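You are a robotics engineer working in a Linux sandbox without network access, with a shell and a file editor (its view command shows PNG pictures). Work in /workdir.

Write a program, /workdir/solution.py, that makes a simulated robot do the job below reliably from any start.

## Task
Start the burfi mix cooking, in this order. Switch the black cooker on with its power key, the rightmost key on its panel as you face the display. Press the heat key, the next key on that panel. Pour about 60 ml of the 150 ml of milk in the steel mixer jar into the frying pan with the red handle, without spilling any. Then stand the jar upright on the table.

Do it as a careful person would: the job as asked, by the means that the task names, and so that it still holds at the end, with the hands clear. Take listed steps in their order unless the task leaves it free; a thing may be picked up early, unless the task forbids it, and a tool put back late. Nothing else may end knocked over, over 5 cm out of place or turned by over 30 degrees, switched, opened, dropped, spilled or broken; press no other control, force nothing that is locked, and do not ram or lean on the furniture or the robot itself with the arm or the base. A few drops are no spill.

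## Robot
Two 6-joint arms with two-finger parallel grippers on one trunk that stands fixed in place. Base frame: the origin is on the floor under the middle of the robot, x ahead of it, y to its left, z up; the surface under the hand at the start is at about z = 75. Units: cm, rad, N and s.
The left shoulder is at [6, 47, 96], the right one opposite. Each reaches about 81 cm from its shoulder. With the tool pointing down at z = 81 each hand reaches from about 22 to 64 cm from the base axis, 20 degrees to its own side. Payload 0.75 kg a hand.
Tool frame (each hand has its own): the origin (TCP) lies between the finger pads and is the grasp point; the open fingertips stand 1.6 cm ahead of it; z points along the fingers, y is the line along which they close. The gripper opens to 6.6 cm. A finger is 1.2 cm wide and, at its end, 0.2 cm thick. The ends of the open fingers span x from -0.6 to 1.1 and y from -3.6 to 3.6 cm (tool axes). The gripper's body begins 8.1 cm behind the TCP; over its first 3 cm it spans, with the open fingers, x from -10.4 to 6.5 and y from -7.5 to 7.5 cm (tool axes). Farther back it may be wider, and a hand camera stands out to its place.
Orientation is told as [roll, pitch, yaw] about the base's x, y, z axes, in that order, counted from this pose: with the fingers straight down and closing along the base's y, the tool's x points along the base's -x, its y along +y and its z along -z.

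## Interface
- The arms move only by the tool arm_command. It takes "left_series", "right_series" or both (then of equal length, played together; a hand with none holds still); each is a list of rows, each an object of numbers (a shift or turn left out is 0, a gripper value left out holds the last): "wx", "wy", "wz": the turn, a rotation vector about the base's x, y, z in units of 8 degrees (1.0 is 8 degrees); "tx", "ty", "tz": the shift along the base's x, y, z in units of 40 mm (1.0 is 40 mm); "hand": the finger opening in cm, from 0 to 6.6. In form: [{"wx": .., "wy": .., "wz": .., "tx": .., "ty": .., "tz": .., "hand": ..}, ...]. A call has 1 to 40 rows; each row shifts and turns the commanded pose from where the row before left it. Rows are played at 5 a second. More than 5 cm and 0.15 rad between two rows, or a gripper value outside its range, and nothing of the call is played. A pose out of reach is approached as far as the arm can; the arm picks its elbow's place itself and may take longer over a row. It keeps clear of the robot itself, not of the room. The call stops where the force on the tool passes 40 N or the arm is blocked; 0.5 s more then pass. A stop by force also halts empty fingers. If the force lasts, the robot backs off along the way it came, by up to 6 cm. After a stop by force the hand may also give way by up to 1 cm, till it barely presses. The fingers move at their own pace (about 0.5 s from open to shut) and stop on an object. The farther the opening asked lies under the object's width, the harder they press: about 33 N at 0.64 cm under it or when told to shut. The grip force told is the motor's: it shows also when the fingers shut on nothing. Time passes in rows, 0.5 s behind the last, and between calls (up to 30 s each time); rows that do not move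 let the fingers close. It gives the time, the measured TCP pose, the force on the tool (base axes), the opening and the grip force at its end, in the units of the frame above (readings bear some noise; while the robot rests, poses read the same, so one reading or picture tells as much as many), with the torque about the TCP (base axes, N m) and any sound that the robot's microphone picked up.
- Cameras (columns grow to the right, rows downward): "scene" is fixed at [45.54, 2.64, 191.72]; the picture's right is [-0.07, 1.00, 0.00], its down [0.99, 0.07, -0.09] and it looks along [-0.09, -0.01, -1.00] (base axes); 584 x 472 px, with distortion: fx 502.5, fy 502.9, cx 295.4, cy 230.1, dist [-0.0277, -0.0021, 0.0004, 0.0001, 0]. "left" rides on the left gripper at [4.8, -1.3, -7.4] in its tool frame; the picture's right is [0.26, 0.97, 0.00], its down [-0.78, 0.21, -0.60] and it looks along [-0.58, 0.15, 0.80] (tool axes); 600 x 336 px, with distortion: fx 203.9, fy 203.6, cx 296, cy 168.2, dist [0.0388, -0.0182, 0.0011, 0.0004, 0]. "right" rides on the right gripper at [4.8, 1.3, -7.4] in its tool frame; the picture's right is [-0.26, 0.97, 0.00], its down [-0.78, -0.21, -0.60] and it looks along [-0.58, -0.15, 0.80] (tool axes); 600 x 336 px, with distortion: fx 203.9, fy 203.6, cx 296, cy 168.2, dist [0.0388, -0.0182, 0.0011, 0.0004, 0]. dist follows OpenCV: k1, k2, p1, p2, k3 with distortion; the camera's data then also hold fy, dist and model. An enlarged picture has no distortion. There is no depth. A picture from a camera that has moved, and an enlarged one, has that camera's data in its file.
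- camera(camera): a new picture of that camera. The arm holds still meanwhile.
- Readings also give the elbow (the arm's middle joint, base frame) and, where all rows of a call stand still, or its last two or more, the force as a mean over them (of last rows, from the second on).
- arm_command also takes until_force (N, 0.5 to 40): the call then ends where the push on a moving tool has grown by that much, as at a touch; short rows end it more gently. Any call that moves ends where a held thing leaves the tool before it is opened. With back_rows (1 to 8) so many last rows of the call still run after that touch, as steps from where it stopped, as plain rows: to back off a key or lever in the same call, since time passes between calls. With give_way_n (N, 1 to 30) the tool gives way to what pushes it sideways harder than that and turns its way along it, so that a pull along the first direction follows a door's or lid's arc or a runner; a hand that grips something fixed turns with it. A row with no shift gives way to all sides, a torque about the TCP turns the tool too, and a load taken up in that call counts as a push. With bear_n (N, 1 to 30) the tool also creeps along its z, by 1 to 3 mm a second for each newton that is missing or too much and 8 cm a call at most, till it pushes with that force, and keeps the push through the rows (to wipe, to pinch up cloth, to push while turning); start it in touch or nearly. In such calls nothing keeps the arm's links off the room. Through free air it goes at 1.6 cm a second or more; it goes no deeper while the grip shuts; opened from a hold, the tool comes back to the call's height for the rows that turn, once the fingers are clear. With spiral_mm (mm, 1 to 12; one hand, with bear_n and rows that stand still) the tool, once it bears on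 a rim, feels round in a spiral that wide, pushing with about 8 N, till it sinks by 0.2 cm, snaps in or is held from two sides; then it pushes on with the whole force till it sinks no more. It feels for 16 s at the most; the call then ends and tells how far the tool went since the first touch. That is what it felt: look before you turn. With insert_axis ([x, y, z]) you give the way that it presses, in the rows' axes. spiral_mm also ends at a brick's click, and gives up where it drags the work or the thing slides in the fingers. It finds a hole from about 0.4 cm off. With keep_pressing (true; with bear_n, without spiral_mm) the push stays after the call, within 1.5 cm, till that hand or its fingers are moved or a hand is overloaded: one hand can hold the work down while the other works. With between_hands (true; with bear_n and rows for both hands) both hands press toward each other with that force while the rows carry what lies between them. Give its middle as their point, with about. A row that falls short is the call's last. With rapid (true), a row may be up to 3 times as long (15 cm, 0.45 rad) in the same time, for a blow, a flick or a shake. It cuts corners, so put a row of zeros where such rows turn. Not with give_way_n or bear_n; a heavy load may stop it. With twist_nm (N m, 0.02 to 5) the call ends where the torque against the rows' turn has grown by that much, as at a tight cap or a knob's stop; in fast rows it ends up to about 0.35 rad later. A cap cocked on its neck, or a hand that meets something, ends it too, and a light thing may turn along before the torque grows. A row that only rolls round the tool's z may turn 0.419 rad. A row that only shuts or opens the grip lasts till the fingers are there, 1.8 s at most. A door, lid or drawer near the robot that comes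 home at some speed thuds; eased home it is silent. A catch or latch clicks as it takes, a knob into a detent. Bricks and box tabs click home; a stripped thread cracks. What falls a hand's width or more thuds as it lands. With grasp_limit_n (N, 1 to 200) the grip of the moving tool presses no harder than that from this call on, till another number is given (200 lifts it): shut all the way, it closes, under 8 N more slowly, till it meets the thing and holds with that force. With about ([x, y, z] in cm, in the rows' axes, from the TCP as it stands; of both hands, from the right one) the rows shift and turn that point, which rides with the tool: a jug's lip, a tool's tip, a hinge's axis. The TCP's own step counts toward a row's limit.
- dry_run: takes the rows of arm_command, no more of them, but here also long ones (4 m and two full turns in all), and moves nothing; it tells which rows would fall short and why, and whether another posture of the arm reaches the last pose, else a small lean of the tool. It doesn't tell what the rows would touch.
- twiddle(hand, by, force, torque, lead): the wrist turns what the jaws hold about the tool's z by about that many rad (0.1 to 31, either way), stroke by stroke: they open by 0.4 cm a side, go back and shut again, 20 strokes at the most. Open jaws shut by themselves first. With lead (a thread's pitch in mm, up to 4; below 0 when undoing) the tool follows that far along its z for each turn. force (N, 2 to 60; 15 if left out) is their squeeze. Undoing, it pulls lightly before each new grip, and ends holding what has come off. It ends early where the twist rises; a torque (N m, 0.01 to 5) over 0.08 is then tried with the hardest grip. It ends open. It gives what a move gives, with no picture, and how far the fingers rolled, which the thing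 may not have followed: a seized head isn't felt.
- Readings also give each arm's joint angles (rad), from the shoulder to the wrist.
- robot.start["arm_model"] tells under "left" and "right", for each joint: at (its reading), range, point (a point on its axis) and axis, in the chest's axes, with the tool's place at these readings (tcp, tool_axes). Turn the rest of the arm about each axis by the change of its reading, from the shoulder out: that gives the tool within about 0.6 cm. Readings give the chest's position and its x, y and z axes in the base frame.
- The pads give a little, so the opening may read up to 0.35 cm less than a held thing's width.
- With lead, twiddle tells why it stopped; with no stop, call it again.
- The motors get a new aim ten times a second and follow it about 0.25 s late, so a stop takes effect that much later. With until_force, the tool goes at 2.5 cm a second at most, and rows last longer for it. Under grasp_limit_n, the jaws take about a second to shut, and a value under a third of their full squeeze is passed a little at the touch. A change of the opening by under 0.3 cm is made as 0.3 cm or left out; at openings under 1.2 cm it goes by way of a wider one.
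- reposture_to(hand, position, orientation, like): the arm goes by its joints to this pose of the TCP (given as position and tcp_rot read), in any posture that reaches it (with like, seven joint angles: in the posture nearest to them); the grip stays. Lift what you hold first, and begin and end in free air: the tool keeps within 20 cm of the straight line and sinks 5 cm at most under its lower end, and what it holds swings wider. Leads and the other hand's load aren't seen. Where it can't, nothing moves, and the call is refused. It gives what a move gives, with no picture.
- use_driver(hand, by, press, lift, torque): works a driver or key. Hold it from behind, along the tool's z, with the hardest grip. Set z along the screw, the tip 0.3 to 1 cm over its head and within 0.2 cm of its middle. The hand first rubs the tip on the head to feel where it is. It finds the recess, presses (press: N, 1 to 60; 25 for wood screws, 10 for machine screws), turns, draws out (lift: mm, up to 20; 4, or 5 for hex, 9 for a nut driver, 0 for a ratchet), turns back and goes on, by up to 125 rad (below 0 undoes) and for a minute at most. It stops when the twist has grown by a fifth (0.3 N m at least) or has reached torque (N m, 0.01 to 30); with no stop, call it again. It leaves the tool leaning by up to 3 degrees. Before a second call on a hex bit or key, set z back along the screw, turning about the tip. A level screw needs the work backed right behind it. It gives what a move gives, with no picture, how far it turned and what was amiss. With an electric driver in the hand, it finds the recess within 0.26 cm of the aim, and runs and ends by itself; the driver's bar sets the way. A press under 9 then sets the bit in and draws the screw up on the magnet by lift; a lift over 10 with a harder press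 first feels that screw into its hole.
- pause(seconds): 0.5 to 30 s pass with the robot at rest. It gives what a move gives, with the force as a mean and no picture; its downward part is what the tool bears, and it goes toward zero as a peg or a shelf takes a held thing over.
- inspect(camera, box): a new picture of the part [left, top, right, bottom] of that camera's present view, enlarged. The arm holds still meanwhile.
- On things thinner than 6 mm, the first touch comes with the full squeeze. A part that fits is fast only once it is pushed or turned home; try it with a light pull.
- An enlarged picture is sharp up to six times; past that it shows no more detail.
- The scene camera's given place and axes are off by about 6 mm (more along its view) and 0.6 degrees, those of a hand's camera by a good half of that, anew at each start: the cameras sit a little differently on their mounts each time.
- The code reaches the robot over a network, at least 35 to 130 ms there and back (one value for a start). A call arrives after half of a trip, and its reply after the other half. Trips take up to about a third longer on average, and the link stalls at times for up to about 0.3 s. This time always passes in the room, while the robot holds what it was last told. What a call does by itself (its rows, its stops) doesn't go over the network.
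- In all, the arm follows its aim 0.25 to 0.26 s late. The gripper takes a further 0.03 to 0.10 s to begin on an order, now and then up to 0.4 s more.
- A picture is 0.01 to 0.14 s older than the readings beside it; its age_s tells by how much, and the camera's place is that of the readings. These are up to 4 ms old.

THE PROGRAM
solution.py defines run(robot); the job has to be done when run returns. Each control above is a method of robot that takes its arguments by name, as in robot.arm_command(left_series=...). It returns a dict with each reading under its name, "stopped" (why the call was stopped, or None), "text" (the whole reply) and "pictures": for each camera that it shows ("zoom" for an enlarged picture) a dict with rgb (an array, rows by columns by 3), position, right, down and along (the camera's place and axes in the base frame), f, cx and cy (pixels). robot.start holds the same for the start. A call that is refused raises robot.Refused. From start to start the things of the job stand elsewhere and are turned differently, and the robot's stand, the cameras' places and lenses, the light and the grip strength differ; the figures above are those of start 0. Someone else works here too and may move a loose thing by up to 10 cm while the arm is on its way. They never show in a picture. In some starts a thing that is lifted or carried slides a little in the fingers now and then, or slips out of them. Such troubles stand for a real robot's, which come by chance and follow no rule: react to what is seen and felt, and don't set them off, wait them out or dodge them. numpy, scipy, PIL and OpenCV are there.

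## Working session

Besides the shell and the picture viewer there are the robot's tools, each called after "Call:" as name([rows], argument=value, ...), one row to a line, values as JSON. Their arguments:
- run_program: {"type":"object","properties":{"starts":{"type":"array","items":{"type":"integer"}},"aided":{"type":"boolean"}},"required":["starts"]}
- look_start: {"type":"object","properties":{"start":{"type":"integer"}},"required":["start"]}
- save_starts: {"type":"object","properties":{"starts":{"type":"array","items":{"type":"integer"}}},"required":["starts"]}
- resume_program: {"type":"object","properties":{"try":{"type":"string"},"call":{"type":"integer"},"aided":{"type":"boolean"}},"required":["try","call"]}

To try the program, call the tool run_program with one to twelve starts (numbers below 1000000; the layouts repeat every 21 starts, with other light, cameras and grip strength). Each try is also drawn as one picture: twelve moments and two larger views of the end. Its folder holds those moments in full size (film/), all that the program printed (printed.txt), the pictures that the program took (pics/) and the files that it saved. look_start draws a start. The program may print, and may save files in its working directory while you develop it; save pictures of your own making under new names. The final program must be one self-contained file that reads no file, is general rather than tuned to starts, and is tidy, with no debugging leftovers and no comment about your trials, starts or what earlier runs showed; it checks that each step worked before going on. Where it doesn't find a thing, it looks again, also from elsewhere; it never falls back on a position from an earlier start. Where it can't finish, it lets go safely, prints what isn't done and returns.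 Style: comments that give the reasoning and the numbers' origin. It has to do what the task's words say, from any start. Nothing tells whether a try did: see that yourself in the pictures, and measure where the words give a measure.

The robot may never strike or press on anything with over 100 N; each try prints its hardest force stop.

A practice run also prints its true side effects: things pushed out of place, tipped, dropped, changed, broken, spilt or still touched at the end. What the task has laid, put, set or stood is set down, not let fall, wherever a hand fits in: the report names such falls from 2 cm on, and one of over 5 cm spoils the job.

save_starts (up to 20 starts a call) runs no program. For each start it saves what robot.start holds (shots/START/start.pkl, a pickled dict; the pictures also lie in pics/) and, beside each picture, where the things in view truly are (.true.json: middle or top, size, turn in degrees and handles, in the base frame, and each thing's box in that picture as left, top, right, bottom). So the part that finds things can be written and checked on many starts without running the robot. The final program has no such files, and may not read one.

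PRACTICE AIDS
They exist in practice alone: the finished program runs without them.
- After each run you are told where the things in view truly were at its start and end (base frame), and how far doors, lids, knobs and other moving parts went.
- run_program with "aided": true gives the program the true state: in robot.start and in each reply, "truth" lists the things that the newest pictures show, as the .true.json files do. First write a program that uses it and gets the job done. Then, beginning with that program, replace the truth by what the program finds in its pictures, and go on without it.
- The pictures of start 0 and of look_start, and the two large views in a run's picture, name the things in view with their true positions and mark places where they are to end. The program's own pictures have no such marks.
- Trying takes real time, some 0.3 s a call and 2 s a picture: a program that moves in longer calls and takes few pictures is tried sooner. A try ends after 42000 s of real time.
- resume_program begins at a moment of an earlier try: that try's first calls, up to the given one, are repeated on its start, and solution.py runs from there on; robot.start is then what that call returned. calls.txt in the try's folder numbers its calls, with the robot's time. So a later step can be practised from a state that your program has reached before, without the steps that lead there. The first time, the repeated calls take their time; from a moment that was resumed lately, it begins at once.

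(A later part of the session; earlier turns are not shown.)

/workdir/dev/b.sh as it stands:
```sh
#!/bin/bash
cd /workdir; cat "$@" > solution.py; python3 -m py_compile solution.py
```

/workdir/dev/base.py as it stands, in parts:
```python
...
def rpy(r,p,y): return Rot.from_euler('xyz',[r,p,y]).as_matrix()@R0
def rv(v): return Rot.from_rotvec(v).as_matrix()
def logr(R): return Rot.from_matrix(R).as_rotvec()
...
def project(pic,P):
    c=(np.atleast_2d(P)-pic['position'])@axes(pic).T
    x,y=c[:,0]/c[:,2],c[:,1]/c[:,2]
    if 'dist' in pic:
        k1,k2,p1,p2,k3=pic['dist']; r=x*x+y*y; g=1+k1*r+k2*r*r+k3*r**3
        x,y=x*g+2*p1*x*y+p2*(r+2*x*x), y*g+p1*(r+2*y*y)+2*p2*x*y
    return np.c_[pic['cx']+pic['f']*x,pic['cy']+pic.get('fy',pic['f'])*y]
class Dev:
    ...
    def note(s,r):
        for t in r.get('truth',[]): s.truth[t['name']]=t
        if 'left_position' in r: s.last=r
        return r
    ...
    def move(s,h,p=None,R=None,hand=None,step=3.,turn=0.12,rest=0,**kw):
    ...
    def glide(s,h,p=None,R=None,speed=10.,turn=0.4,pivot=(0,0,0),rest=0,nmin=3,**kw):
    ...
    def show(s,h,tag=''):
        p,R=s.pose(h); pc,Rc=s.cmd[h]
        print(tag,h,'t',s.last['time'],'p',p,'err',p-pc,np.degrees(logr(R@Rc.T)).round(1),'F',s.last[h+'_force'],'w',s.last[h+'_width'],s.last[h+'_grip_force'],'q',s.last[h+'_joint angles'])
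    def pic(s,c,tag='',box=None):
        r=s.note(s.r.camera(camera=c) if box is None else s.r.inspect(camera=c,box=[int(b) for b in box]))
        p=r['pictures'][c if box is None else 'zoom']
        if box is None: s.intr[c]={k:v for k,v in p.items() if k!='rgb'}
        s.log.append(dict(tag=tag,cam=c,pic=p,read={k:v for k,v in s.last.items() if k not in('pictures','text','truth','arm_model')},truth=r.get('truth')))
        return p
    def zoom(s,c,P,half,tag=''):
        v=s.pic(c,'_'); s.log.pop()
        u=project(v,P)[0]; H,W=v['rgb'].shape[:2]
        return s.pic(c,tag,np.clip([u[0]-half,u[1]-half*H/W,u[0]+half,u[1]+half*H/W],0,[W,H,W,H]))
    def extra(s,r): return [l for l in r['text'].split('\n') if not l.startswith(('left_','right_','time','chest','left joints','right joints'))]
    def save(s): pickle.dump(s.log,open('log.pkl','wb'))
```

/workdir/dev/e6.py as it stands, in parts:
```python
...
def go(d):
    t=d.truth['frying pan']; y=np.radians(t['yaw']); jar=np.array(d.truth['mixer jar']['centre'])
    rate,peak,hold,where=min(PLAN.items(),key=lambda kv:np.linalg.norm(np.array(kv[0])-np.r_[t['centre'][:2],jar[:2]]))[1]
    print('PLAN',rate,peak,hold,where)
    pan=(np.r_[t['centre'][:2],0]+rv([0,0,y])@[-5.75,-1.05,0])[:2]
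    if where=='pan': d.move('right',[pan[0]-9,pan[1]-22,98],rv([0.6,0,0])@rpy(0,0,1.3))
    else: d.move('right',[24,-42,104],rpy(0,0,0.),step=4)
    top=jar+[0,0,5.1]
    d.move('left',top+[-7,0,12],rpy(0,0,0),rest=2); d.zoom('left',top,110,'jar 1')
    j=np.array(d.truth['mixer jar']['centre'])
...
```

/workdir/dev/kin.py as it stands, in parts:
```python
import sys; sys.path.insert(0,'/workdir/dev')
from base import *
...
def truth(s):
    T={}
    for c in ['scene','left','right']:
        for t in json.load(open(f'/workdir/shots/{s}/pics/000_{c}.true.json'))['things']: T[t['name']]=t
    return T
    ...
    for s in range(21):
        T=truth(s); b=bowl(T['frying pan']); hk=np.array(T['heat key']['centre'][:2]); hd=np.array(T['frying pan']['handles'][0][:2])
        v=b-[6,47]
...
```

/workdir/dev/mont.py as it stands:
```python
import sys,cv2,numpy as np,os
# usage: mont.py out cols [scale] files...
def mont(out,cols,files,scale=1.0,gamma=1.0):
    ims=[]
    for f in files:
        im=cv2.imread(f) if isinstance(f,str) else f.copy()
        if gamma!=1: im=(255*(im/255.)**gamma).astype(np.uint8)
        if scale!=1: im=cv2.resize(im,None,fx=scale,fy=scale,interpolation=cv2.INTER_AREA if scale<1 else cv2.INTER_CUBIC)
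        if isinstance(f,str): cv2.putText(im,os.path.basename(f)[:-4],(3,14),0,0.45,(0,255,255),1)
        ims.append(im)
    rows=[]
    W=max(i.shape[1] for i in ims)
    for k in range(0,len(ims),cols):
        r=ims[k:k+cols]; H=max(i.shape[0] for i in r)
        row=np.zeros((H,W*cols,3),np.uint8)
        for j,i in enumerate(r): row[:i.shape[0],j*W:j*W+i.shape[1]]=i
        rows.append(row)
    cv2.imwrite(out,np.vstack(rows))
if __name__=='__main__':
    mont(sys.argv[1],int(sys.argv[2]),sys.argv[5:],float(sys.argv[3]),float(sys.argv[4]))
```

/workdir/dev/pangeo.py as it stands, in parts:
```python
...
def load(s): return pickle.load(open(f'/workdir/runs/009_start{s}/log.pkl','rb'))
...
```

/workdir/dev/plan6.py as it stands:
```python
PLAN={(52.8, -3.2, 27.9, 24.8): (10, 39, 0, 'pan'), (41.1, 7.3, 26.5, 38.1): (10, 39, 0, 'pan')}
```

```bash
cd /workdir/dev; cat > e7.py <<'EOF'
def run(robot):
    d=Dev(robot)
    try: go(d)
    except SystemExit: pass
    d.save()
SH=np.array([6,47,96.])
def play(d,h,poses,rest=0):
    rows=[]; pp,RR=d.cmd[h]
    for p,R in poses:
        rows.append(dict(zip(('tx','ty','tz','wx','wy','wz'),map(float,np.r_[(p-pp)/4,logr(R@RR.T)/np.radians(8)])))); pp,RR=p,R
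    r=d.note(d.r.arm_command(**{h+'_series':rows+[{'tx':0.}]*rest})); d.cmd[h]=(pp,RR)
    if r['stopped'] or 'out of reach' in r['text']: print('TROUBLE',d.extra(r)); d.show(h); raise SystemExit
    return r
def ease(n): return .5-.5*np.cos(np.pi*np.arange(1,n+1)/n)
def reach(p,R,lim):
    W=p-20*R[:,2]-SH; h=np.linalg.norm(W[:2]); hm=np.sqrt(lim**2-W[2]**2)
    return p-np.r_[W[:2]/h*max(0,h-hm),0]
def go(d):
    t=d.truth['frying pan']; jar=np.array(d.truth['mixer jar']['centre'])
    lam,depth,toff=min(PLAN.items(),key=lambda kv:np.linalg.norm(np.array(kv[0])-np.r_[t['centre'][:2],jar[:2]]))[1]
    print('PLAN',lam,depth,toff); lam=np.radians(lam); beta=np.radians(25)
    a=np.array([np.sin(lam),0,-np.cos(lam)]); tt=np.array([np.cos(lam),0,np.sin(lam)]); y=np.array([0,1.,0]); u=-np.cos(beta)*y-np.sin(beta)*tt
    B=np.c_[u,np.cross(a,u),a]; RIM=-4.9*y+depth*a+toff*tt; LIP=RIM+B@[4.9,0,0]; FOOT=RIM+B@[4.4,0,-10.2]
    G=np.diag([-1.,1,1])@np.c_[tt,y,a].T
    d.move('right',[24,-42,104],rpy(0,0,0.),step=4)
    top=jar+[0,0,5.1]
    def both(tag):
        v=d.pic('left',tag); c=project(v,d.pose('left')[0]+d.pose('left')[1]@(RIM+B@[.5,0,-4]))[0]
        d.pic('left',tag+' z',np.clip([c[0]-150,c[1]-84,c[0]+150,c[1]+84],0,[600,336,600,336]))
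    d.move('left',top-G@RIM+[0,-3,12],G,rest=2); d.zoom('left',top,130,'jar 1')
    j=np.array(d.truth['mixer jar']['centre'])
    if np.linalg.norm(j-jar)>.5: print('jar moved',j); top=j+[0,0,5.1]
    d.move('left',top-G@RIM+[0,0,5.5],G,rest=2); both('above')
    j=np.array(d.truth['mixer jar']['centre'])
    if np.linalg.norm(j+[0,0,5.1]-top)>.5: print('jar moved',j); top=j+[0,0,5.1]; d.move('left',top-G@RIM+[0,0,5.5],G,rest=2)
    d.move('left',d.cmd['left'][0]+top-G@RIM-d.pose('left')[0],G,step=1,rest=2); d.pic('left','down'); d.show('left','down')
    d.note(d.r.arm_command(left_series=[{'hand':float(w)} for w in np.arange(6.2,1.1,-.3)]+[{'hand':0.}]+[{'tx':0.}]*5))
    d.pic('left','shut'); grasp=d.cmd['left'][0].copy(); print('shut',d.last['left_width'],d.truth['mixer jar']['tilt'],np.array(d.truth['mixer jar']['centre'])+[0,0,5.1]-top)
    t=d.truth['frying pan']; yw=np.radians(t['yaw']); pan=(np.r_[t['centre'][:2],0]+rv([0,0,yw])@[-5.75,-1.05,0])[:2]
    def info(tag):
        p,R=d.pose('left'); j=d.truth['mixer jar']; pc,Rc=d.cmd['left']
        print(tag,'read',np.degrees(np.arccos(min(1,(R@a)[2]))).round(1),'true',j['tilt'],j.get('foot_top_z'),'foot',(p+R@FOOT-[*pan,0]).round(1),'cen err',(np.array(j['centre'])-p-R@(RIM-5.1*a)).round(1),'err',(p-pc).round(1),np.array(d.last['left_joint angles']).round(2),'w',d.last['left_width'],'F',round(np.linalg.norm(d.last['left_force'])))
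    d.glide('left',grasp+[0,0,19],rest=15); both('lifted'); info('lifted')
    v=SH[:2]-pan; az=np.arctan2(v[1],v[0])
    def pose(th,m,foot):
        R=rv([0,0,m])@rv([0,np.radians(th),0])@B.T
        return reach(foot-R@FOOT,R,55.5),R
    m1=az-np.radians(80); e=np.array([np.cos(m1),np.sin(m1),0]); f1=np.r_[pan,95]-4*e
    w=G@u; m0=np.arctan2(w[1],w[0]); f0=d.cmd['left'][0]+G@FOOT
    play(d,'left',[pose(12*s,m0+(m1-.2-m0)*s,f0+(f1-f0)*s) for s in ease(36)]); info('12'); d.move('left',rest=15); both('12')
    play(d,'left',[pose(12+16*s,m1-.2+.2*s,f1-[0,0,5*s]) for s in ease(12)]); info('28'); d.move('left',rest=15);  both('28'); d.zoom('scene',np.r_[pan,88],120,'over')
    d.move('left',rest=25); both('28 late')
EOF
python3 - <<'EOF'
import sys; sys.path.insert(0,'/workdir/dev')
from kin import *
V=[(30,1.5,0),(30,1.5,-1),(30,2.1,0),(30,2.1,-1),(22,1.5,-.5),(22,2.1,-.5)]
plan={s:V[i%6] for i,s in enumerate([0,1,2,3,4,5,6,7,8,9,10,11])}
open('/workdir/dev/plan6.py','w').write('PLAN='+repr({tuple(truth(s)['frying pan']['centre'][:2]+truth(s)['mixer jar']['centre'][:2]):v for s,v in plan.items()})+'\n')
EOF
./b.sh dev/base.py dev/plan6.py dev/e7.py
```

```text
(no output)
```

Call:
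run_program(starts=[0,1,2,3,9,5], aided=true)

```text
start 0: the program ran to its end; ended at 47 s after 27 calls; force stops 0; side effects: mixer jar is still touched; picture: runs/011_start0/film.png
truly, at the start (base frame, cm): power key middle [31.5, -17.5, 81.1], slid to -0.0 (shut 0.0, open 0.0); heat key middle [31.5, -15.2, 81.1], slid to -0.0 (shut 0.0, open 0.0); mixer jar middle [27.9, 24.8, 80.1], turned 78.0 degrees; frying pan middle [52.8, -3.2, 85.4], turned 41.0 degrees; plus key middle [31.5, 5.2, 81.1], slid to -0.0 (shut 0.0, open 0.0); minus key middle [31.5, 7.5, 81.1], slid to -0.0 (shut 0.0, open 0.0); ghee lump middle [46.2, -27.2, 76.3]; checked towel middle [30.5, -34.2, 75.4], its own corners [[36.2, -44.8, 75.1], [35.9, -22.4, 75.1], [24.0, -24.0, 76.3], [24.4, -45.9, 75.7]], 34% lying open; flowered plate middle [48.7, -29.1, 76.0], turned 90.0 degrees; polythene sheet middle [52.3, -26.7, 76.4], its own corners [[58.5, -30.9, 77.1], [51.3, -19.4, 77.6], [51.4, -20.7, 77.7], [56.8, -30.8, 79.7]], 44% lying open; induction cooker middle [48.2, -5.0, 78.1], turned 90.0 degrees; steel tumbler middle [30.5, -56.0, 80.0], turned 90.0 degrees; peanut bowl middle [49.0, -50.5, 77.1], turned 90.0 degrees
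truly, at the end (base frame, cm): power key middle [31.5, -17.5, 81.1], slid to -0.0 (shut 0.0, open 0.0); heat key middle [31.5, -15.2, 81.1], slid to -0.0 (shut 0.0, open 0.0); mixer jar middle [40.7, -8.1, 95.8], turned -173.0 degrees; frying pan middle [52.8, -3.2, 85.4], turned 41.0 degrees; table top top [63.0, -5.0, 75.0], turned 90.0 degrees; grinding rotor middle [40.5, -8.6, 94.8], turned to 0.1 degrees (shut 0.0, open 360.0); plus key middle [31.5, 5.2, 81.1], slid to -0.0 (shut 0.0, open 0.0); induction cooker middle [48.2, -5.0, 78.1], turned 90.0 degrees; minus key middle [31.5, 7.5, 81.1], slid to -0.0 (shut 0.0, open 0.0); steel tumbler middle [30.5, -56.0, 80.0], turned 90.0 degrees; checked towel middle [30.5, -34.2, 75.4], its own corners [[36.2, -44.8, 75.1], [35.9, -22.4, 75.1], [24.0, -24.0, 76.3], [24.4, -45.9, 75.7]], 34% lying open; ghee lump middle [46.2, -27.2, 76.3]; ghee jar lid middle [29.5, -66.5, 84.4], turned -110.0 degrees; polythene sheet middle [52.3, -26.7, 76.4], its own corners [[58.5, -30.9, 77.1], [51.3, -19.4, 77.6], [51.4, -20.7, 77.7], [56.8, -30.8, 79.7]], 44% lying open; flowered plate middle [48.7, -29.1, 76.0], turned 90.0 degrees; ghee jar middle [29.5, -66.5, 79.9], turned -110.0 degrees
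truly, parts that move: power key slides from 0 (shut) to 0 (open) mm: -0 at the start, -0 to -0 on the way, -0 at the end; heat key slides from 0 (shut) to 0 (open) mm: -0 at the start, -0 to -0 on the way, -0 at the end; plus key slides from 0 (shut) to 0 (open) mm: -0 at the start, -0 to -0 on the way, -0 at the end; minus key slides from 0 (shut) to 0 (open) mm: -0 at the start, -0 to -0 on the way, -0 at the end; speed knob turns from 0 (shut) to 120 (open) degrees: 0 at the start, 0 to 0 on the way, 0 at the end; grinding rotor turns from 0 (shut) to 360 (open) degrees: 0 at the start, 0 to 0.2 on the way, 0.1 at the end
PLAN 30 1.5 0
down left t 9.1 p [28.14 29.71 83.65] err [-0.02  0.28  1.  ] [-0.9 -0.7  0.4] F [2.5, -1.8, 6.7] w 6.59 0.0 q [0.487, 0.325, 0.0, 2.044, 0.262, 1.237, 0.346]
shut 0.7 0 [0.  0.9 0. ]
lifted read 1.9 true 14 [90.0, 103.3] foot [-19.2  28.7  92.2] cen err [-0.2  1.3 -0.7] err [ 0.1  0.3 -0.6] [0.49 0.07 0.   1.75 0.25 1.81 0.5 ] w 0.52 F 14
12 read 10.8 true 18 [93.1, 107.1] foot [-8.6  6.2 94.3] cen err [-0.6 -1.4 -0.1] err [-0.   0.4 -0.7] [0.96 0.51 0.   1.   0.39 1.18 2.73] w 0.48 F 25
28 read 26.0 true 33 [87.7, 104.0] foot [-6.9  2.5 89.5] cen err [-0.6 -1.4 -0.2] err [-0.3  0.3 -0.6] [0.88 0.62 0.   1.   0.63 1.   2.77] w 0.48 F 11

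start 1: the program ran to its end; ended at 48 s after 27 calls; force stops 0; side effects: mixer jar tipped; mixer jar is still touched; picture: runs/011_start1/film.png
truly, at the start (base frame, cm): power key middle [31.4, -12.5, 81.1], slid to -0.0 (shut 0.0, open 0.0); heat key middle [31.4, -10.2, 81.1], slid to -0.0 (shut 0.0, open 0.0); mixer jar middle [24.8, 26.7, 80.1], turned 72.0 degrees; frying pan middle [44.5, -1.3, 85.4], turned -72.0 degrees; minus key middle [31.4, 12.5, 81.1], slid to -0.0 (shut 0.0, open 0.0); plus key middle [31.4, 10.2, 81.1], slid to -0.0 (shut 0.0, open 0.0); induction cooker middle [48.2, 0.0, 78.1], turned 90.0 degrees; checked towel middle [30.5, -29.2, 75.4], its own corners [[36.2, -39.8, 75.1], [35.9, -17.4, 75.1], [24.0, -19.0, 76.3], [24.4, -40.9, 75.7]], 34% lying open; ghee lump middle [46.2, -22.2, 76.3]; flowered plate middle [48.7, -24.1, 76.0], turned 90.0 degrees; polythene sheet middle [52.3, -21.7, 76.4], its own corners [[58.5, -25.9, 77.1], [51.3, -14.4, 77.6], [51.4, -15.7, 77.7], [56.8, -25.8, 79.7]], 44% lying open; white plate middle [54.9, 30.5, 76.0], turned 90.0 degrees; wooden paddle middle [38.2, 46.2, 75.5], turned 90.0 degrees; mixer jar lid middle [27.8, 47.5, 76.9], turned 90.0 degrees
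truly, at the end (base frame, cm): power key middle [31.4, -12.5, 81.1], slid to -0.0 (shut 0.0, open 0.0); heat key middle [31.4, -10.2, 81.1], slid to -0.0 (shut 0.0, open 0.0); mixer jar middle [38.2, -1.4, 96.0], turned 169.0 degrees; frying pan middle [44.5, -1.3, 85.4], turned -72.0 degrees; grinding rotor middle [37.7, -1.9, 95.1], turned to -2.1 degrees (shut 0.0, open 360.0); induction cooker middle [48.2, 0.0, 78.1], turned 90.0 degrees; steel tumbler middle [30.5, -51.0, 80.0], turned 90.0 degrees; ghee jar lid middle [29.5, -61.5, 84.4], turned -110.0 degrees; ghee jar middle [29.5, -61.5, 79.9], turned -110.0 degrees; checked towel middle [30.5, -29.2, 75.4], its own corners [[36.2, -39.8, 75.1], [35.9, -17.4, 75.1], [24.0, -19.0, 76.3], [24.4, -40.9, 75.7]], 34% lying open; ghee lump middle [46.2, -22.2, 76.3]; polythene sheet middle [52.3, -21.7, 76.4], its own corners [[58.5, -25.9, 77.1], [51.3, -14.4, 77.6], [51.4, -15.7, 77.7], [56.8, -25.8, 79.7]], 44% lying open; cardamom jar lid middle [31.0, -71.5, 83.2], turned -120.0 degrees; flowered plate middle [48.7, -24.1, 76.0], turned 90.0 degrees; peanut bowl middle [49.0, -45.5, 77.1], turned 90.0 degrees; cardamom jar middle [31.0, -71.5, 79.3], turned -120.0 degrees
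truly, parts that move: power key slides from 0 (shut) to 0 (open) mm: -0 at the start, -0 to -0 on the way, -0 at the end; heat key slides from 0 (shut) to 0 (open) mm: -0 at the start, -0 to -0 on the way, -0 at the end; minus key slides from 0 (shut) to 0 (open) mm: -0 at the start, -0 to -0 on the way, -0 at the end; plus key slides from 0 (shut) to 0 (open) mm: -0 at the start, -0 to -0 on the way, -0 at the end; speed knob turns from 0 (shut) to 120 (open) degrees: 0 at the start, 0 to 0 on the way, 0 at the end; grinding rotor turns from 0 (shut) to 360 (open) degrees: -2 at the start, -2.1 to -2 on the way, -2.1 at the end
PLAN 30 1.5 -1
down left t 9.5 p [23.83 31.65 83.72] err [-0.07  0.07  0.77] [-0.6 -0.7  0.6] F [2.0, -0.7, 6.4] w 6.6 0.0 q [0.499, 0.211, 0.0, 2.231, 0.272, 1.166, 0.339]
shut 0.47 3 [-1.  -0.5  0.2]
lifted read 1.3 true 5 [92.3, 103.7] foot [-15.1  19.2  92.5] cen err [-1.5 -0.3  0.3] err [-0.1  0.2 -0.6] [ 0.5  -0.09  0.    1.93  0.25  1.79  0.51] w 0.44 F 14
12 read 11.0 true 22 [93.2, 108.0] foot [-2.8 -2.2 94.3] cen err [-0.7 -1.4  0.5] err [-0.1  0.3 -0.8] [0.95 0.39 0.   1.19 0.4  1.11 2.72] w 0.44 F 5
28 read 26.3 true 37 [87.6, 104.3] foot [-3.  -2.1 88.3] cen err [ 0.3 -1.5  1.2] err [-0.1  0.1 -1.8] [0.84 0.39 0.   1.42 0.72 0.87 2.63] w 0.44 F 13

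start 2: the program ran to its end; ended at 47 s after 27 calls; force stops 0; side effects: mixer jar is still touched; picture: runs/011_start2/film.png
truly, at the start (base frame, cm): power key middle [36.5, -7.5, 81.1], slid to -0.0 (shut 0.0, open 0.0); heat key middle [36.5, -5.2, 81.1], slid to -0.0 (shut 0.0, open 0.0); mixer jar middle [30.9, 37.8, 80.1], turned 114.0 degrees; frying pan middle [52.0, 5.1, 85.4], turned -63.0 degrees; plus key middle [36.4, 15.2, 81.1], slid to -0.0 (shut 0.0, open 0.0); minus key middle [36.4, 17.5, 81.1], slid to -0.0 (shut 0.0, open 0.0); checked towel middle [35.5, -24.2, 75.4], its own corners [[41.2, -34.8, 75.1], [40.9, -12.4, 75.1], [29.1, -14.0, 76.3], [29.4, -35.9, 75.7]], 34% lying open; induction cooker middle [53.2, 5.0, 78.1], turned 90.0 degrees; ghee lump middle [51.2, -17.2, 76.3]; flowered plate middle [53.7, -19.1, 76.0], turned 90.0 degrees; polythene sheet middle [57.3, -16.7, 76.4], its own corners [[63.5, -20.9, 77.1], [56.3, -9.4, 77.6], [56.4, -10.7, 77.7], [61.8, -20.8, 79.7]], 44% lying open
truly, at the end (base frame, cm): power key middle [36.5, -7.5, 81.1], slid to -0.0 (shut 0.0, open 0.0); heat key middle [36.5, -5.2, 81.1], slid to -0.0 (shut 0.0, open 0.0); mixer jar middle [45.5, 4.0, 95.2], turned -136.0 degrees; frying pan middle [52.0, 5.1, 85.4], turned -63.0 degrees; grinding rotor middle [45.3, 3.3, 94.3], turned to 1.0 degrees (shut 0.0, open 360.0); plus key middle [36.4, 15.2, 81.1], slid to -0.0 (shut 0.0, open 0.0); minus key middle [36.4, 17.5, 81.1], slid to -0.0 (shut 0.0, open 0.0); induction cooker middle [53.2, 5.0, 78.1], turned 90.0 degrees; ghee jar lid middle [34.5, -56.5, 84.4], turned -110.0 degrees; steel tumbler middle [35.5, -46.0, 80.0], turned 90.0 degrees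; ghee jar middle [34.5, -56.5, 79.9], turned -110.0 degrees; ghee lump middle [51.2, -17.2, 76.3]; cardamom jar lid middle [36.0, -66.5, 83.2], turned -120.0 degrees; polythene sheet middle [57.3, -16.7, 76.4], its own corners [[63.5, -20.9, 77.1], [56.3, -9.4, 77.6], [56.4, -10.7, 77.7], [61.8, -20.8, 79.7]], 44% lying open; flowered plate middle [53.7, -19.1, 76.0], turned 90.0 degrees; checked towel middle [35.5, -24.2, 75.4], its own corners [[41.2, -34.8, 75.1], [40.9, -12.4, 75.1], [29.1, -14.0, 76.3], [29.4, -35.9, 75.7]], 34% lying open
truly, parts that move: power key slides from 0 (shut) to 0 (open) mm: -0 at the start, -0 to -0 on the way, -0 at the end; heat key slides from 0 (shut) to 0 (open) mm: -0 at the start, -0 to -0 on the way, -0 at the end; plus key slides from 0 (shut) to 0 (open) mm: -0 at the start, -0 to -0 on the way, -0 at the end; minus key slides from 0 (shut) to 0 (open) mm: -0 at the start, -0 to -0 on the way, -0 at the end; speed knob turns from 0 (shut) to 120 (open) degrees: 0 at the start, 0 to 0 on the way, 0 at the end; grinding rotor turns from 0 (shut) to 360 (open) degrees: 1 at the start, 1 to 1 on the way, 1 at the end
PLAN 30 2.1 0
down left t 9.7 p [30.84 42.61 82.94] err [-0.08  0.14  0.49] [-0.7 -0.8  0.5] F [2.0, 0.8, 6.6] w 6.6 0.1 q [0.117, 0.311, 0.0, 2.101, 0.077, 1.237, 0.079]
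shut 0.68 2 [0.1 0.2 0.1]
lifted read 1.7 true 17 [90.6, 104.2] foot [-16.   24.1  92.4] cen err [-1.3  0.5 -0.2] err [-0.2  0.2 -0.9] [0.12 0.02 0.   1.83 0.07 1.84 0.12] w 0.31 F 14
12 read 11.1 true 22 [92.3, 107.0] foot [-2.5 -2.5 94.1] cen err [-0.1 -1.3 -0.3] err [-0.2  0.5 -1. ] [0.79 0.37 0.   1.25 0.41 1.07 2.7 ] w 0.31 F 25
28 read 26.4 true 36 [87.2, 103.3] foot [-2.6 -2.8 88.6] cen err [ 0.2 -1.3  0. ] err [-0.3  0.  -1.4] [0.69 0.37 0.   1.47 0.75 0.84 2.59] w 0.31 F 9

start 3: the program ran to its end; ended at 43 s after 27 calls; force stops 0; side effects: spilled 7 ml or g; spilled 7 ml, and the words allow no drop; something was spilt; picture: runs/011_start3/film.png
truly, at the start (base frame, cm): power key middle [31.5, -12.5, 81.1], slid to -0.0 (shut 0.0, open 0.0); heat key middle [31.5, -10.2, 81.1], slid to -0.0 (shut 0.0, open 0.0); mixer jar middle [33.3, 27.3, 80.1], turned 105.0 degrees; frying pan middle [52.8, 0.6, 85.4], turned 26.0 degrees; minus key middle [31.4, 12.5, 81.1], slid to -0.0 (shut 0.0, open 0.0); plus key middle [31.4, 10.2, 81.1], slid to -0.0 (shut 0.0, open 0.0); induction cooker middle [48.2, 0.0, 78.1], turned 90.0 degrees; checked towel middle [30.5, -29.2, 75.4], its own corners [[36.2, -39.8, 75.1], [36.0, -17.4, 75.1], [24.1, -19.0, 76.3], [24.4, -40.9, 75.7]], 34% lying open; ghee lump middle [46.2, -22.2, 76.3]; flowered plate middle [48.7, -24.1, 76.0], turned 90.0 degrees; polythene sheet middle [52.3, -21.7, 76.4], its own corners [[58.5, -25.9, 77.1], [51.3, -14.4, 77.6], [51.4, -15.7, 77.7], [56.8, -25.8, 79.7]], 44% lying open; white plate middle [54.9, 30.5, 76.0], turned 90.0 degrees; wooden paddle middle [38.2, 46.3, 75.5], turned 90.0 degrees; mixer jar lid middle [27.8, 47.5, 76.9], turned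 90.0 degrees
truly, at the end (base frame, cm): power key middle [31.5, -12.5, 81.1], slid to -0.0 (shut 0.0, open 0.0); heat key middle [31.5, -10.2, 81.1], slid to -0.0 (shut 0.0, open 0.0); mixer jar middle [30.2, 31.8, 80.1], turned 2.0 degrees; frying pan middle [52.8, 0.6, 85.4], turned 26.0 degrees; induction cooker middle [48.2, 0.0, 78.1], turned 90.0 degrees; plus key middle [31.4, 10.2, 81.1], slid to -0.0 (shut 0.0, open 0.0); steel tumbler middle [30.5, -51.0, 80.0], turned 90.0 degrees; ghee jar lid middle [29.5, -61.5, 84.4], turned -110.0 degrees; minus key middle [31.4, 12.5, 81.1], slid to -0.0 (shut 0.0, open 0.0); ghee lump middle [46.2, -22.2, 76.3]; polythene sheet middle [52.3, -21.7, 76.4], its own corners [[58.5, -25.9, 77.1], [51.3, -14.4, 77.6], [51.4, -15.7, 77.7], [56.8, -25.8, 79.7]], 44% lying open; flowered plate middle [48.7, -24.1, 76.0], turned 90.0 degrees; ghee jar middle [29.5, -61.5, 79.9], turned -110.0 degrees; checked towel middle [30.5, -29.2, 75.4], its own corners [[36.2, -39.8, 75.1], [36.0, -17.4, 75.1], [24.1, -19.0, 76.3], [24.4, -40.9, 75.7]], 34% lying open; cardamom jar lid middle [31.0, -71.5, 83.2], turned -120.0 degrees; peanut bowl middle [49.0, -45.5, 77.1], turned 90.0 degrees
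truly, parts that move: power key slides from 0 (shut) to 0 (open) mm: -0 at the start, -0 to -0 on the way, -0 at the end; heat key slides from 0 (shut) to 0 (open) mm: -0 at the start, -0 to -0 on the way, -0 at the end; minus key slides from 0 (shut) to 0 (open) mm: -0 at the start, -0 to -0 on the way, -0 at the end; plus key slides from 0 (shut) to 0 (open) mm: -0 at the start, -0 to -0 on the way, -0 at the end; speed knob turns from 0 (shut) to 120 (open) degrees: 0 at the start, 0 to 0 on the way, 0 at the end; grinding rotor turns from 0 (shut) to 360 (open) degrees: 2.6 at the start, 2.6 to 2.6 on the way, 2.6 at the end
PLAN 30 2.1 -1
down left t 8.9 p [32.26 32.22 83.  ] err [-0.06 -0.01  0.54] [-0.3 -0.7  0.4] F [4.0, -0.5, 5.1] w 6.6 0.2 q [0.386, 0.405, 0.0, 1.932, 0.202, 1.288, 0.284]
shut 0.84 0 [-0.7  0.7  0. ]
STOPPED stopped in row 9 (left hand): the held thing left the tool; the commanded pose is now the measured one
lifted read 1.1 true 0 [75.0, 85.2] foot [-13.2  26.4  85.7] cen err [ -2.9   4.3 -10.7] err [0. 0. 0.] [0.38 0.22 0.   1.8  0.2  1.63 0.34] w 0.0 F 5
12 read 11.2 true 0 [75.0, 85.2] foot [-6.1  2.4 94. ] cen err [ -9.3  34.6 -19.7] err [ 0.3  0.  -1.1] [0.93 0.54 0.   0.98 0.4  1.18 2.72] w 0.0 F 11
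28 read 26.7 true 0 [75.0, 85.2] foot [-4.3 -0.9 89.5] cen err [-12.7  36.9 -15.9] err [-0.1  0.  -0.6] [0.84 0.65 0.   0.98 0.66 1.   2.75] w 0.0 F 14

start 9: the program ran to its end; ended at 46 s after 27 calls; force stops 0; side effects: mixer jar is still touched; picture: runs/011_start9/film.png
truly, at the start (base frame, cm): power key middle [31.4, -7.5, 81.1], slid to -0.0 (shut 0.0, open 0.0); heat key middle [31.4, -5.2, 81.1], slid to -0.0 (shut 0.0, open 0.0); mixer jar middle [26.5, 38.1, 80.1], turned -37.0 degrees; frying pan middle [41.1, 7.3, 85.4], turned -105.0 degrees; minus key middle [31.4, 17.5, 81.1], slid to -0.0 (shut 0.0, open 0.0); induction cooker middle [48.2, 5.0, 78.1], turned 90.0 degrees; ghee lump middle [46.2, -17.2, 76.3]; checked towel middle [30.5, -24.2, 75.4], its own corners [[36.2, -34.8, 75.1], [35.9, -12.4, 75.1], [24.0, -14.0, 76.3], [24.4, -35.9, 75.7]], 34% lying open; flowered plate middle [48.7, -19.1, 76.0], turned 90.0 degrees; polythene sheet middle [52.3, -16.7, 76.4], its own corners [[58.5, -20.9, 77.1], [51.3, -9.4, 77.6], [51.4, -10.7, 77.7], [56.8, -20.8, 79.7]], 44% lying open; wooden paddle middle [38.2, 51.2, 75.5], turned 90.0 degrees; mixer jar lid middle [27.8, 52.5, 76.9], turned 90.0 degrees; white plate middle [54.9, 35.5, 76.0], turned 90.0 degrees
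truly, at the end (base frame, cm): power key middle [31.4, -7.5, 81.1], slid to -0.0 (shut 0.0, open 0.0); heat key middle [31.4, -5.2, 81.1], slid to -0.0 (shut 0.0, open 0.0); mixer jar middle [38.8, 6.4, 96.7], turned 68.0 degrees; frying pan middle [41.1, 7.3, 85.4], turned -105.0 degrees; grinding rotor middle [38.6, 5.8, 95.8], turned to 3.1 degrees (shut 0.0, open 360.0); minus key middle [31.4, 17.5, 81.1], slid to -0.0 (shut 0.0, open 0.0); ghee jar lid middle [29.5, -56.5, 84.4], turned -110.0 degrees; induction cooker middle [48.2, 5.0, 78.1], turned 90.0 degrees; steel tumbler middle [30.5, -46.0, 80.0], turned 90.0 degrees; ghee jar middle [29.5, -56.5, 79.9], turned -110.0 degrees; cardamom jar lid middle [31.0, -66.5, 83.2], turned -120.0 degrees; checked towel middle [30.5, -24.2, 75.4], its own corners [[36.2, -34.8, 75.1], [35.9, -12.4, 75.1], [24.0, -14.0, 76.3], [24.4, -35.9, 75.7]], 34% lying open; ghee lump middle [46.2, -17.2, 76.3]; cardamom jar middle [31.0, -66.5, 79.3], turned -120.0 degrees; peanut bowl middle [49.0, -40.5, 77.1], turned 90.0 degrees; polythene sheet middle [52.3, -16.7, 76.4], its own corners [[58.5, -20.9, 77.1], [51.3, -9.4, 77.6], [51.4, -10.7, 77.7], [56.8, -20.8, 79.7]], 44% lying open
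truly, parts that move: power key slides from 0 (shut) to 0 (open) mm: -0 at the start, -0 to -0 on the way, -0 at the end; heat key slides from 0 (shut) to 0 (open) mm: -0 at the start, -0 to -0 on the way, -0 at the end; minus key slides from 0 (shut) to 0 (open) mm: -0 at the start, -0 to -0 on the way, -0 at the end; speed knob turns from 0 (shut) to 120 (open) degrees: 0 at the start, 0 to 0 on the way, 0 at the end; grinding rotor turns from 0 (shut) to 360 (open) degrees: -0.4 at the start, -0.4 to 3.1 on the way, 3.1 at the end; plus key slides from 0 (shut) to 0 (open) mm: -0 at the start, -0 to -0 on the way, -0 at the end
PLAN 30 2.1 -1
down left t 9.0 p [25.55 43.1  83.28] err [-0.06 -0.05  0.54] [-0.5 -0.5  0.1] F [3.2, -0.8, 6.7] w 6.6 0.1 q [0.126, 0.182, 0.0, 2.302, 0.077, 1.169, 0.077]
shut 0.63 1 [-1.   0.6  0.1]
lifted read 1.2 true 15 [90.7, 104.1] foot [-13.4  21.3  93. ] cen err [-2.1  0.8 -0.7] err [-0.1  0.1 -0.6] [ 0.13 -0.16  0.    2.01  0.07  1.83  0.13] w 0.36 F 15
12 read 11.4 true 23 [93.0, 107.0] foot [-2.6 -2.5 94.1] cen err [ 0.  -2.4  0. ] err [-0.2  0.4 -0.9] [0.85 0.15 0.   1.57 0.43 0.98 2.67] w 0.36 F 19
28 read 27.0 true 37 [89.4, 103.9] foot [-2.6 -2.9 89.7] cen err [ 0.5 -2.3  0.4] err [-0.2  0.1 -0.3] [0.72 0.15 0.   1.75 0.82 0.79 2.5 ] w 0.33 F 3

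start 5: the program ran to its end; ended at 46 s after 27 calls; force stops 0; side effects: mixer jar is still touched; picture: runs/011_start5/film.png
truly, at the start (base frame, cm): power key middle [31.5, -12.5, 81.1], slid to -0.0 (shut 0.0, open 0.0); heat key middle [31.5, -10.2, 81.1], slid to -0.0 (shut 0.0, open 0.0); mixer jar middle [24.9, 26.8, 80.1], turned 10.0 degrees; frying pan middle [51.5, 1.5, 85.4], turned -48.0 degrees; minus key middle [31.4, 12.5, 81.1], slid to -0.0 (shut 0.0, open 0.0); plus key middle [31.4, 10.2, 81.1], slid to -0.0 (shut 0.0, open 0.0); induction cooker middle [48.2, 0.0, 78.1], turned 90.0 degrees; checked towel middle [30.5, -29.2, 75.4], its own corners [[36.2, -39.8, 75.1], [36.0, -17.4, 75.1], [24.1, -19.0, 76.3], [24.4, -40.9, 75.7]], 34% lying open; ghee lump middle [46.2, -22.2, 76.3]; flowered plate middle [48.7, -24.1, 76.0], turned 90.0 degrees; white plate middle [54.9, 30.5, 76.0], turned 90.0 degrees; polythene sheet middle [52.3, -21.7, 76.4], its own corners [[58.5, -25.9, 77.1], [51.3, -14.4, 77.6], [51.4, -15.7, 77.7], [56.8, -25.8, 79.7]], 44% lying open; wooden paddle middle [38.2, 46.3, 75.5], turned 90.0 degrees; mixer jar lid middle [27.8, 47.5, 76.9], turned 90.0 degrees
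truly, at the end (base frame, cm): power key middle [31.5, -12.5, 81.1], slid to -0.0 (shut 0.0, open 0.0); heat key middle [31.5, -10.2, 81.1], slid to -0.0 (shut 0.0, open 0.0); mixer jar middle [43.2, 0.1, 93.7], turned 125.0 degrees; frying pan middle [51.5, 1.5, 85.4], turned -48.0 degrees; grinding rotor middle [42.9, -0.3, 92.7], turned to 0.7 degrees (shut 0.0, open 360.0); induction cooker middle [48.2, 0.0, 78.1], turned 90.0 degrees; steel tumbler middle [30.5, -51.0, 80.0], turned 90.0 degrees; ghee jar lid middle [29.5, -61.5, 84.4], turned -110.0 degrees; ghee lump middle [46.2, -22.2, 76.3]; ghee jar middle [29.5, -61.5, 79.9], turned -110.0 degrees; checked towel middle [30.5, -29.2, 75.4], its own corners [[36.2, -39.8, 75.1], [36.0, -17.4, 75.1], [24.1, -19.0, 76.3], [24.4, -40.9, 75.7]], 34% lying open; polythene sheet middle [52.3, -21.7, 76.4], its own corners [[58.5, -25.9, 77.1], [51.3, -14.4, 77.6], [51.4, -15.7, 77.7], [56.8, -25.8, 79.7]], 44% lying open; flowered plate middle [48.7, -24.1, 76.0], turned 90.0 degrees; cardamom jar lid middle [31.0, -71.5, 83.2], turned -120.0 degrees; peanut bowl middle [49.0, -45.5, 77.1], turned 90.0 degrees; cardamom jar middle [31.0, -71.5, 79.3], turned -120.0 degrees
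truly, parts that move: power key slides from 0 (shut) to 0 (open) mm: -0 at the start, -0 to -0 on the way, -0 at the end; heat key slides from 0 (shut) to 0 (open) mm: -0 at the start, -0 to -0 on the way, -0 at the end; minus key slides from 0 (shut) to 0 (open) mm: -0 at the start, -0 to -0 on the way, -0 at the end; plus key slides from 0 (shut) to 0 (open) mm: -0 at the start, -0 to -0 on the way, -0 at the end; speed knob turns from 0 (shut) to 120 (open) degrees: 0 at the start, 0 to 0 on the way, 0 at the end; grinding rotor turns from 0 (shut) to 360 (open) degrees: -0.2 at the start, -0.2 to 1 on the way, 0.7 at the end
PLAN 22 2.1 -0.5
down left t 8.7 p [24.43 31.69 83.13] err [-0.13  0.03  0.73] [-0.5 -0.8  0.2] F [1.6, -2.0, 6.6] w 6.6 0.0 q [0.532, 0.154, 0.0, 2.288, 0.225, 1.028, 0.386]
shut 0.6 0 [-0.9  1.1  0. ]
lifted read 1.2 true 11 [90.8, 103.3] foot [-20.1  18.   92.6] cen err [-0.5  1.5 -0.8] err [-0.1  0.2 -0.6] [ 0.53 -0.15  0.    1.97  0.19  1.68  0.52] w 0.55 F 13
12 read 10.9 true 14 [93.0, 106.0] foot [-3.7 -1.  94.2] cen err [-0.1 -0.8 -0.6] err [ 0.1  0.2 -0.9] [0.88 0.5  0.   0.99 0.32 1.31 2.78] w 0.55 F 7
28 read 26.2 true 29 [86.2, 101.2] foot [-2.7 -2.4 87.9] cen err [-0.3 -0.9 -0.7] err [-0.   0.1 -2.2] [0.77 0.56 0.   1.13 0.6  1.09 2.77] w 0.55 F 19
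```

```bash
cd /workdir
python3 - <<'EOF'
import sys; sys.path.insert(0,'dev')
import pickle,cv2,numpy as np
from mont import mont
ims=[]
for s in (0,1,2,3,9,5):
    L={l['tag']:l for l in pickle.load(open(f'runs/011_start{s}/log.pkl','rb'))}
    for t in ('down','shut','lifted','28 late'):
        im=L[t]['pic']['rgb'][:,:420,::-1].copy(); im=(255*(im/255.)**.7).astype(np.uint8); cv2.putText(im,f'{s} {t}',(3,14),0,.5,(0,255,255),1); ims.append(im)
mont('view/a.png',4,ims,0.95)
EOF
```

```text
(no output)
```

View /workdir/view/a.png

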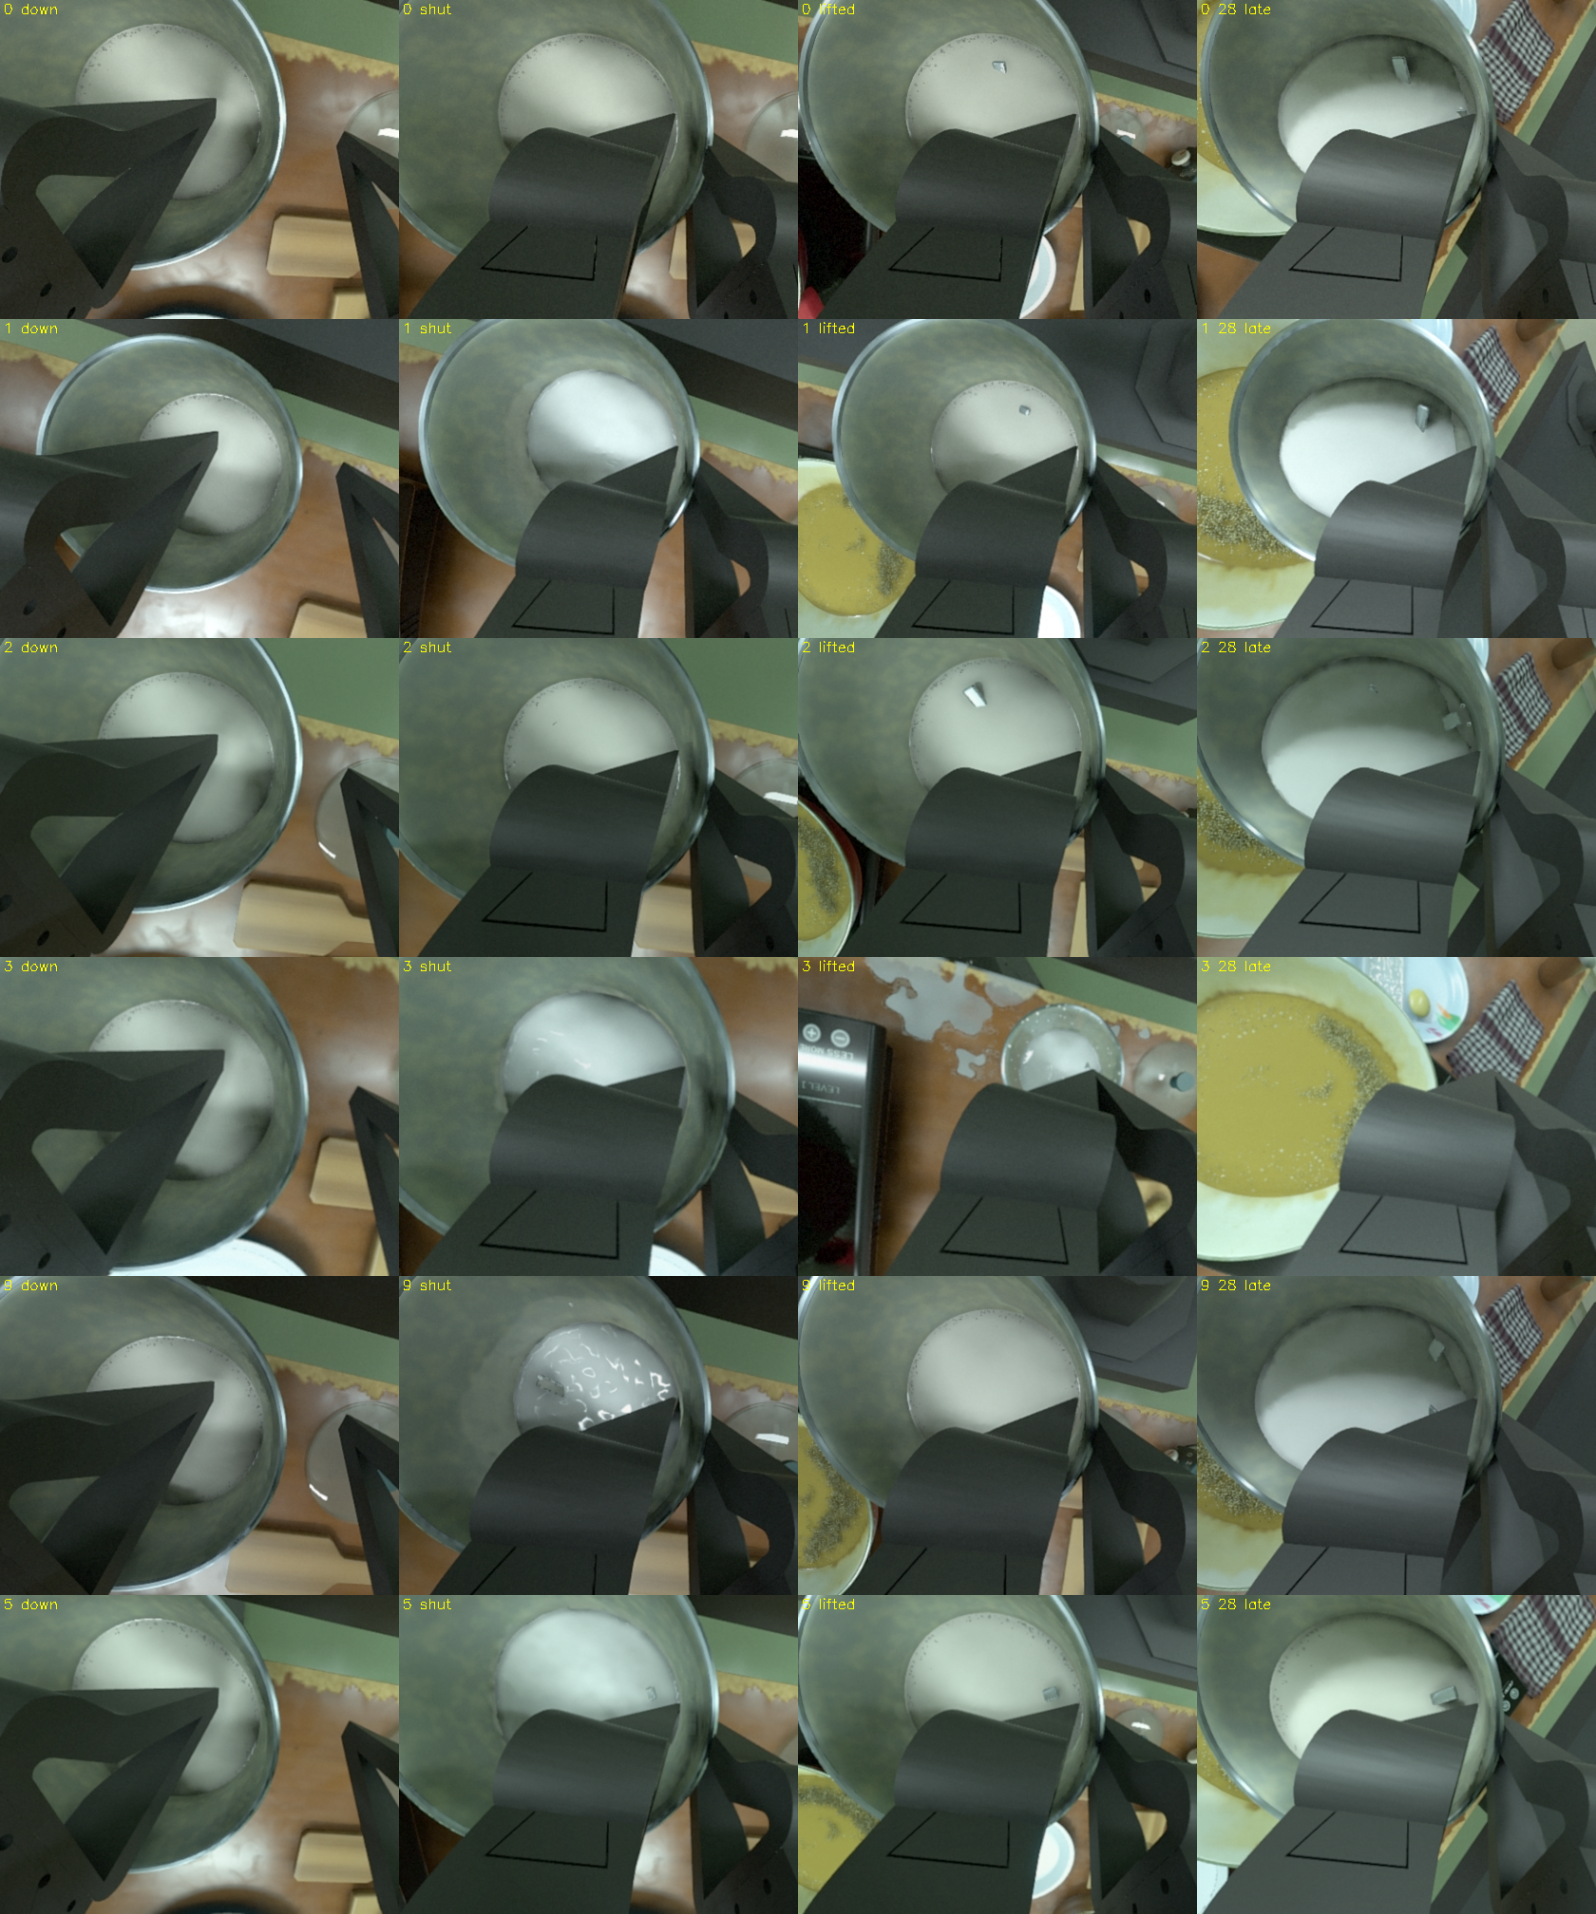

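```bash
cd /workdir/dev
cat > t5.py <<'EOF'
from pangeo import *
for s in (0,2,9,10,13,14,17,19):
    L={l['tag']:l for l in load(s)}; out=[]
    for t in('shut','lifted','28'):
        j=[x for x in L[t]['truth'] if x['name']=='mixer jar'][0]; R=rpy(*L[t]['read']['left_tcp_rot'])
        out.append((t,j['tilt'],round(np.degrees(np.arccos(-R[2,2])),1),L[t]['read']['left_width']))
    print(s,out)
ims=[]
for s in (0,2,9,13):
    L={l['tag']:l for l in load(s)}
    for t in('jar 2','lifted'):
        im=L[t]['pic']['rgb'][:,:480,::-1].copy(); ims.append((255*(im/255.)**.7).astype(np.uint8))
mont('/workdir/view/a.png',2,ims[:6],1.9)
EOF
python3 t5.py
```

```text
0 [('shut', 0, np.float64(1.3), 0.37), ('lifted', 11, np.float64(1.8), 0.26), ('28', 37, np.float64(25.1), 0.26)]
2 [('shut', 0, np.float64(0.9), 0.39), ('lifted', 6, np.float64(2.1), 0.34), ('28', 30, np.float64(25.3), 0.34)]
9 [('shut', 0, np.float64(0.8), 0.45), ('lifted', 8, np.float64(1.6), 0.33), ('28', 33, np.float64(25.5), 0.33)]
10 [('shut', 1, np.float64(1.1), 0.49), ('lifted', 9, np.float64(1.7), 0.36), ('28', 30, np.float64(25.4), 0.36)]
13 [('shut', 0, np.float64(1.2), 0.39), ('lifted', 7, np.float64(1.4), 0.3), ('28', 28, np.float64(25.1), 0.3)]
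14 [('shut', 0, np.float64(1.4), 0.37), ('lifted', 7, np.float64(1.8), 0.33), ('28', 31, np.float64(25.2), 0.31)]
17 [('shut', 0, np.float64(1.1), 0.26), ('lifted', 3, np.float64(2.5), 0.26), ('28', 26, np.float64(25.2), 0.26)]
19 [('shut', 1, np.float64(1.4), 0.36), ('lifted', 5, np.float64(1.4), 0.28), ('28', 25, np.float64(24.9), 0.28)]
```

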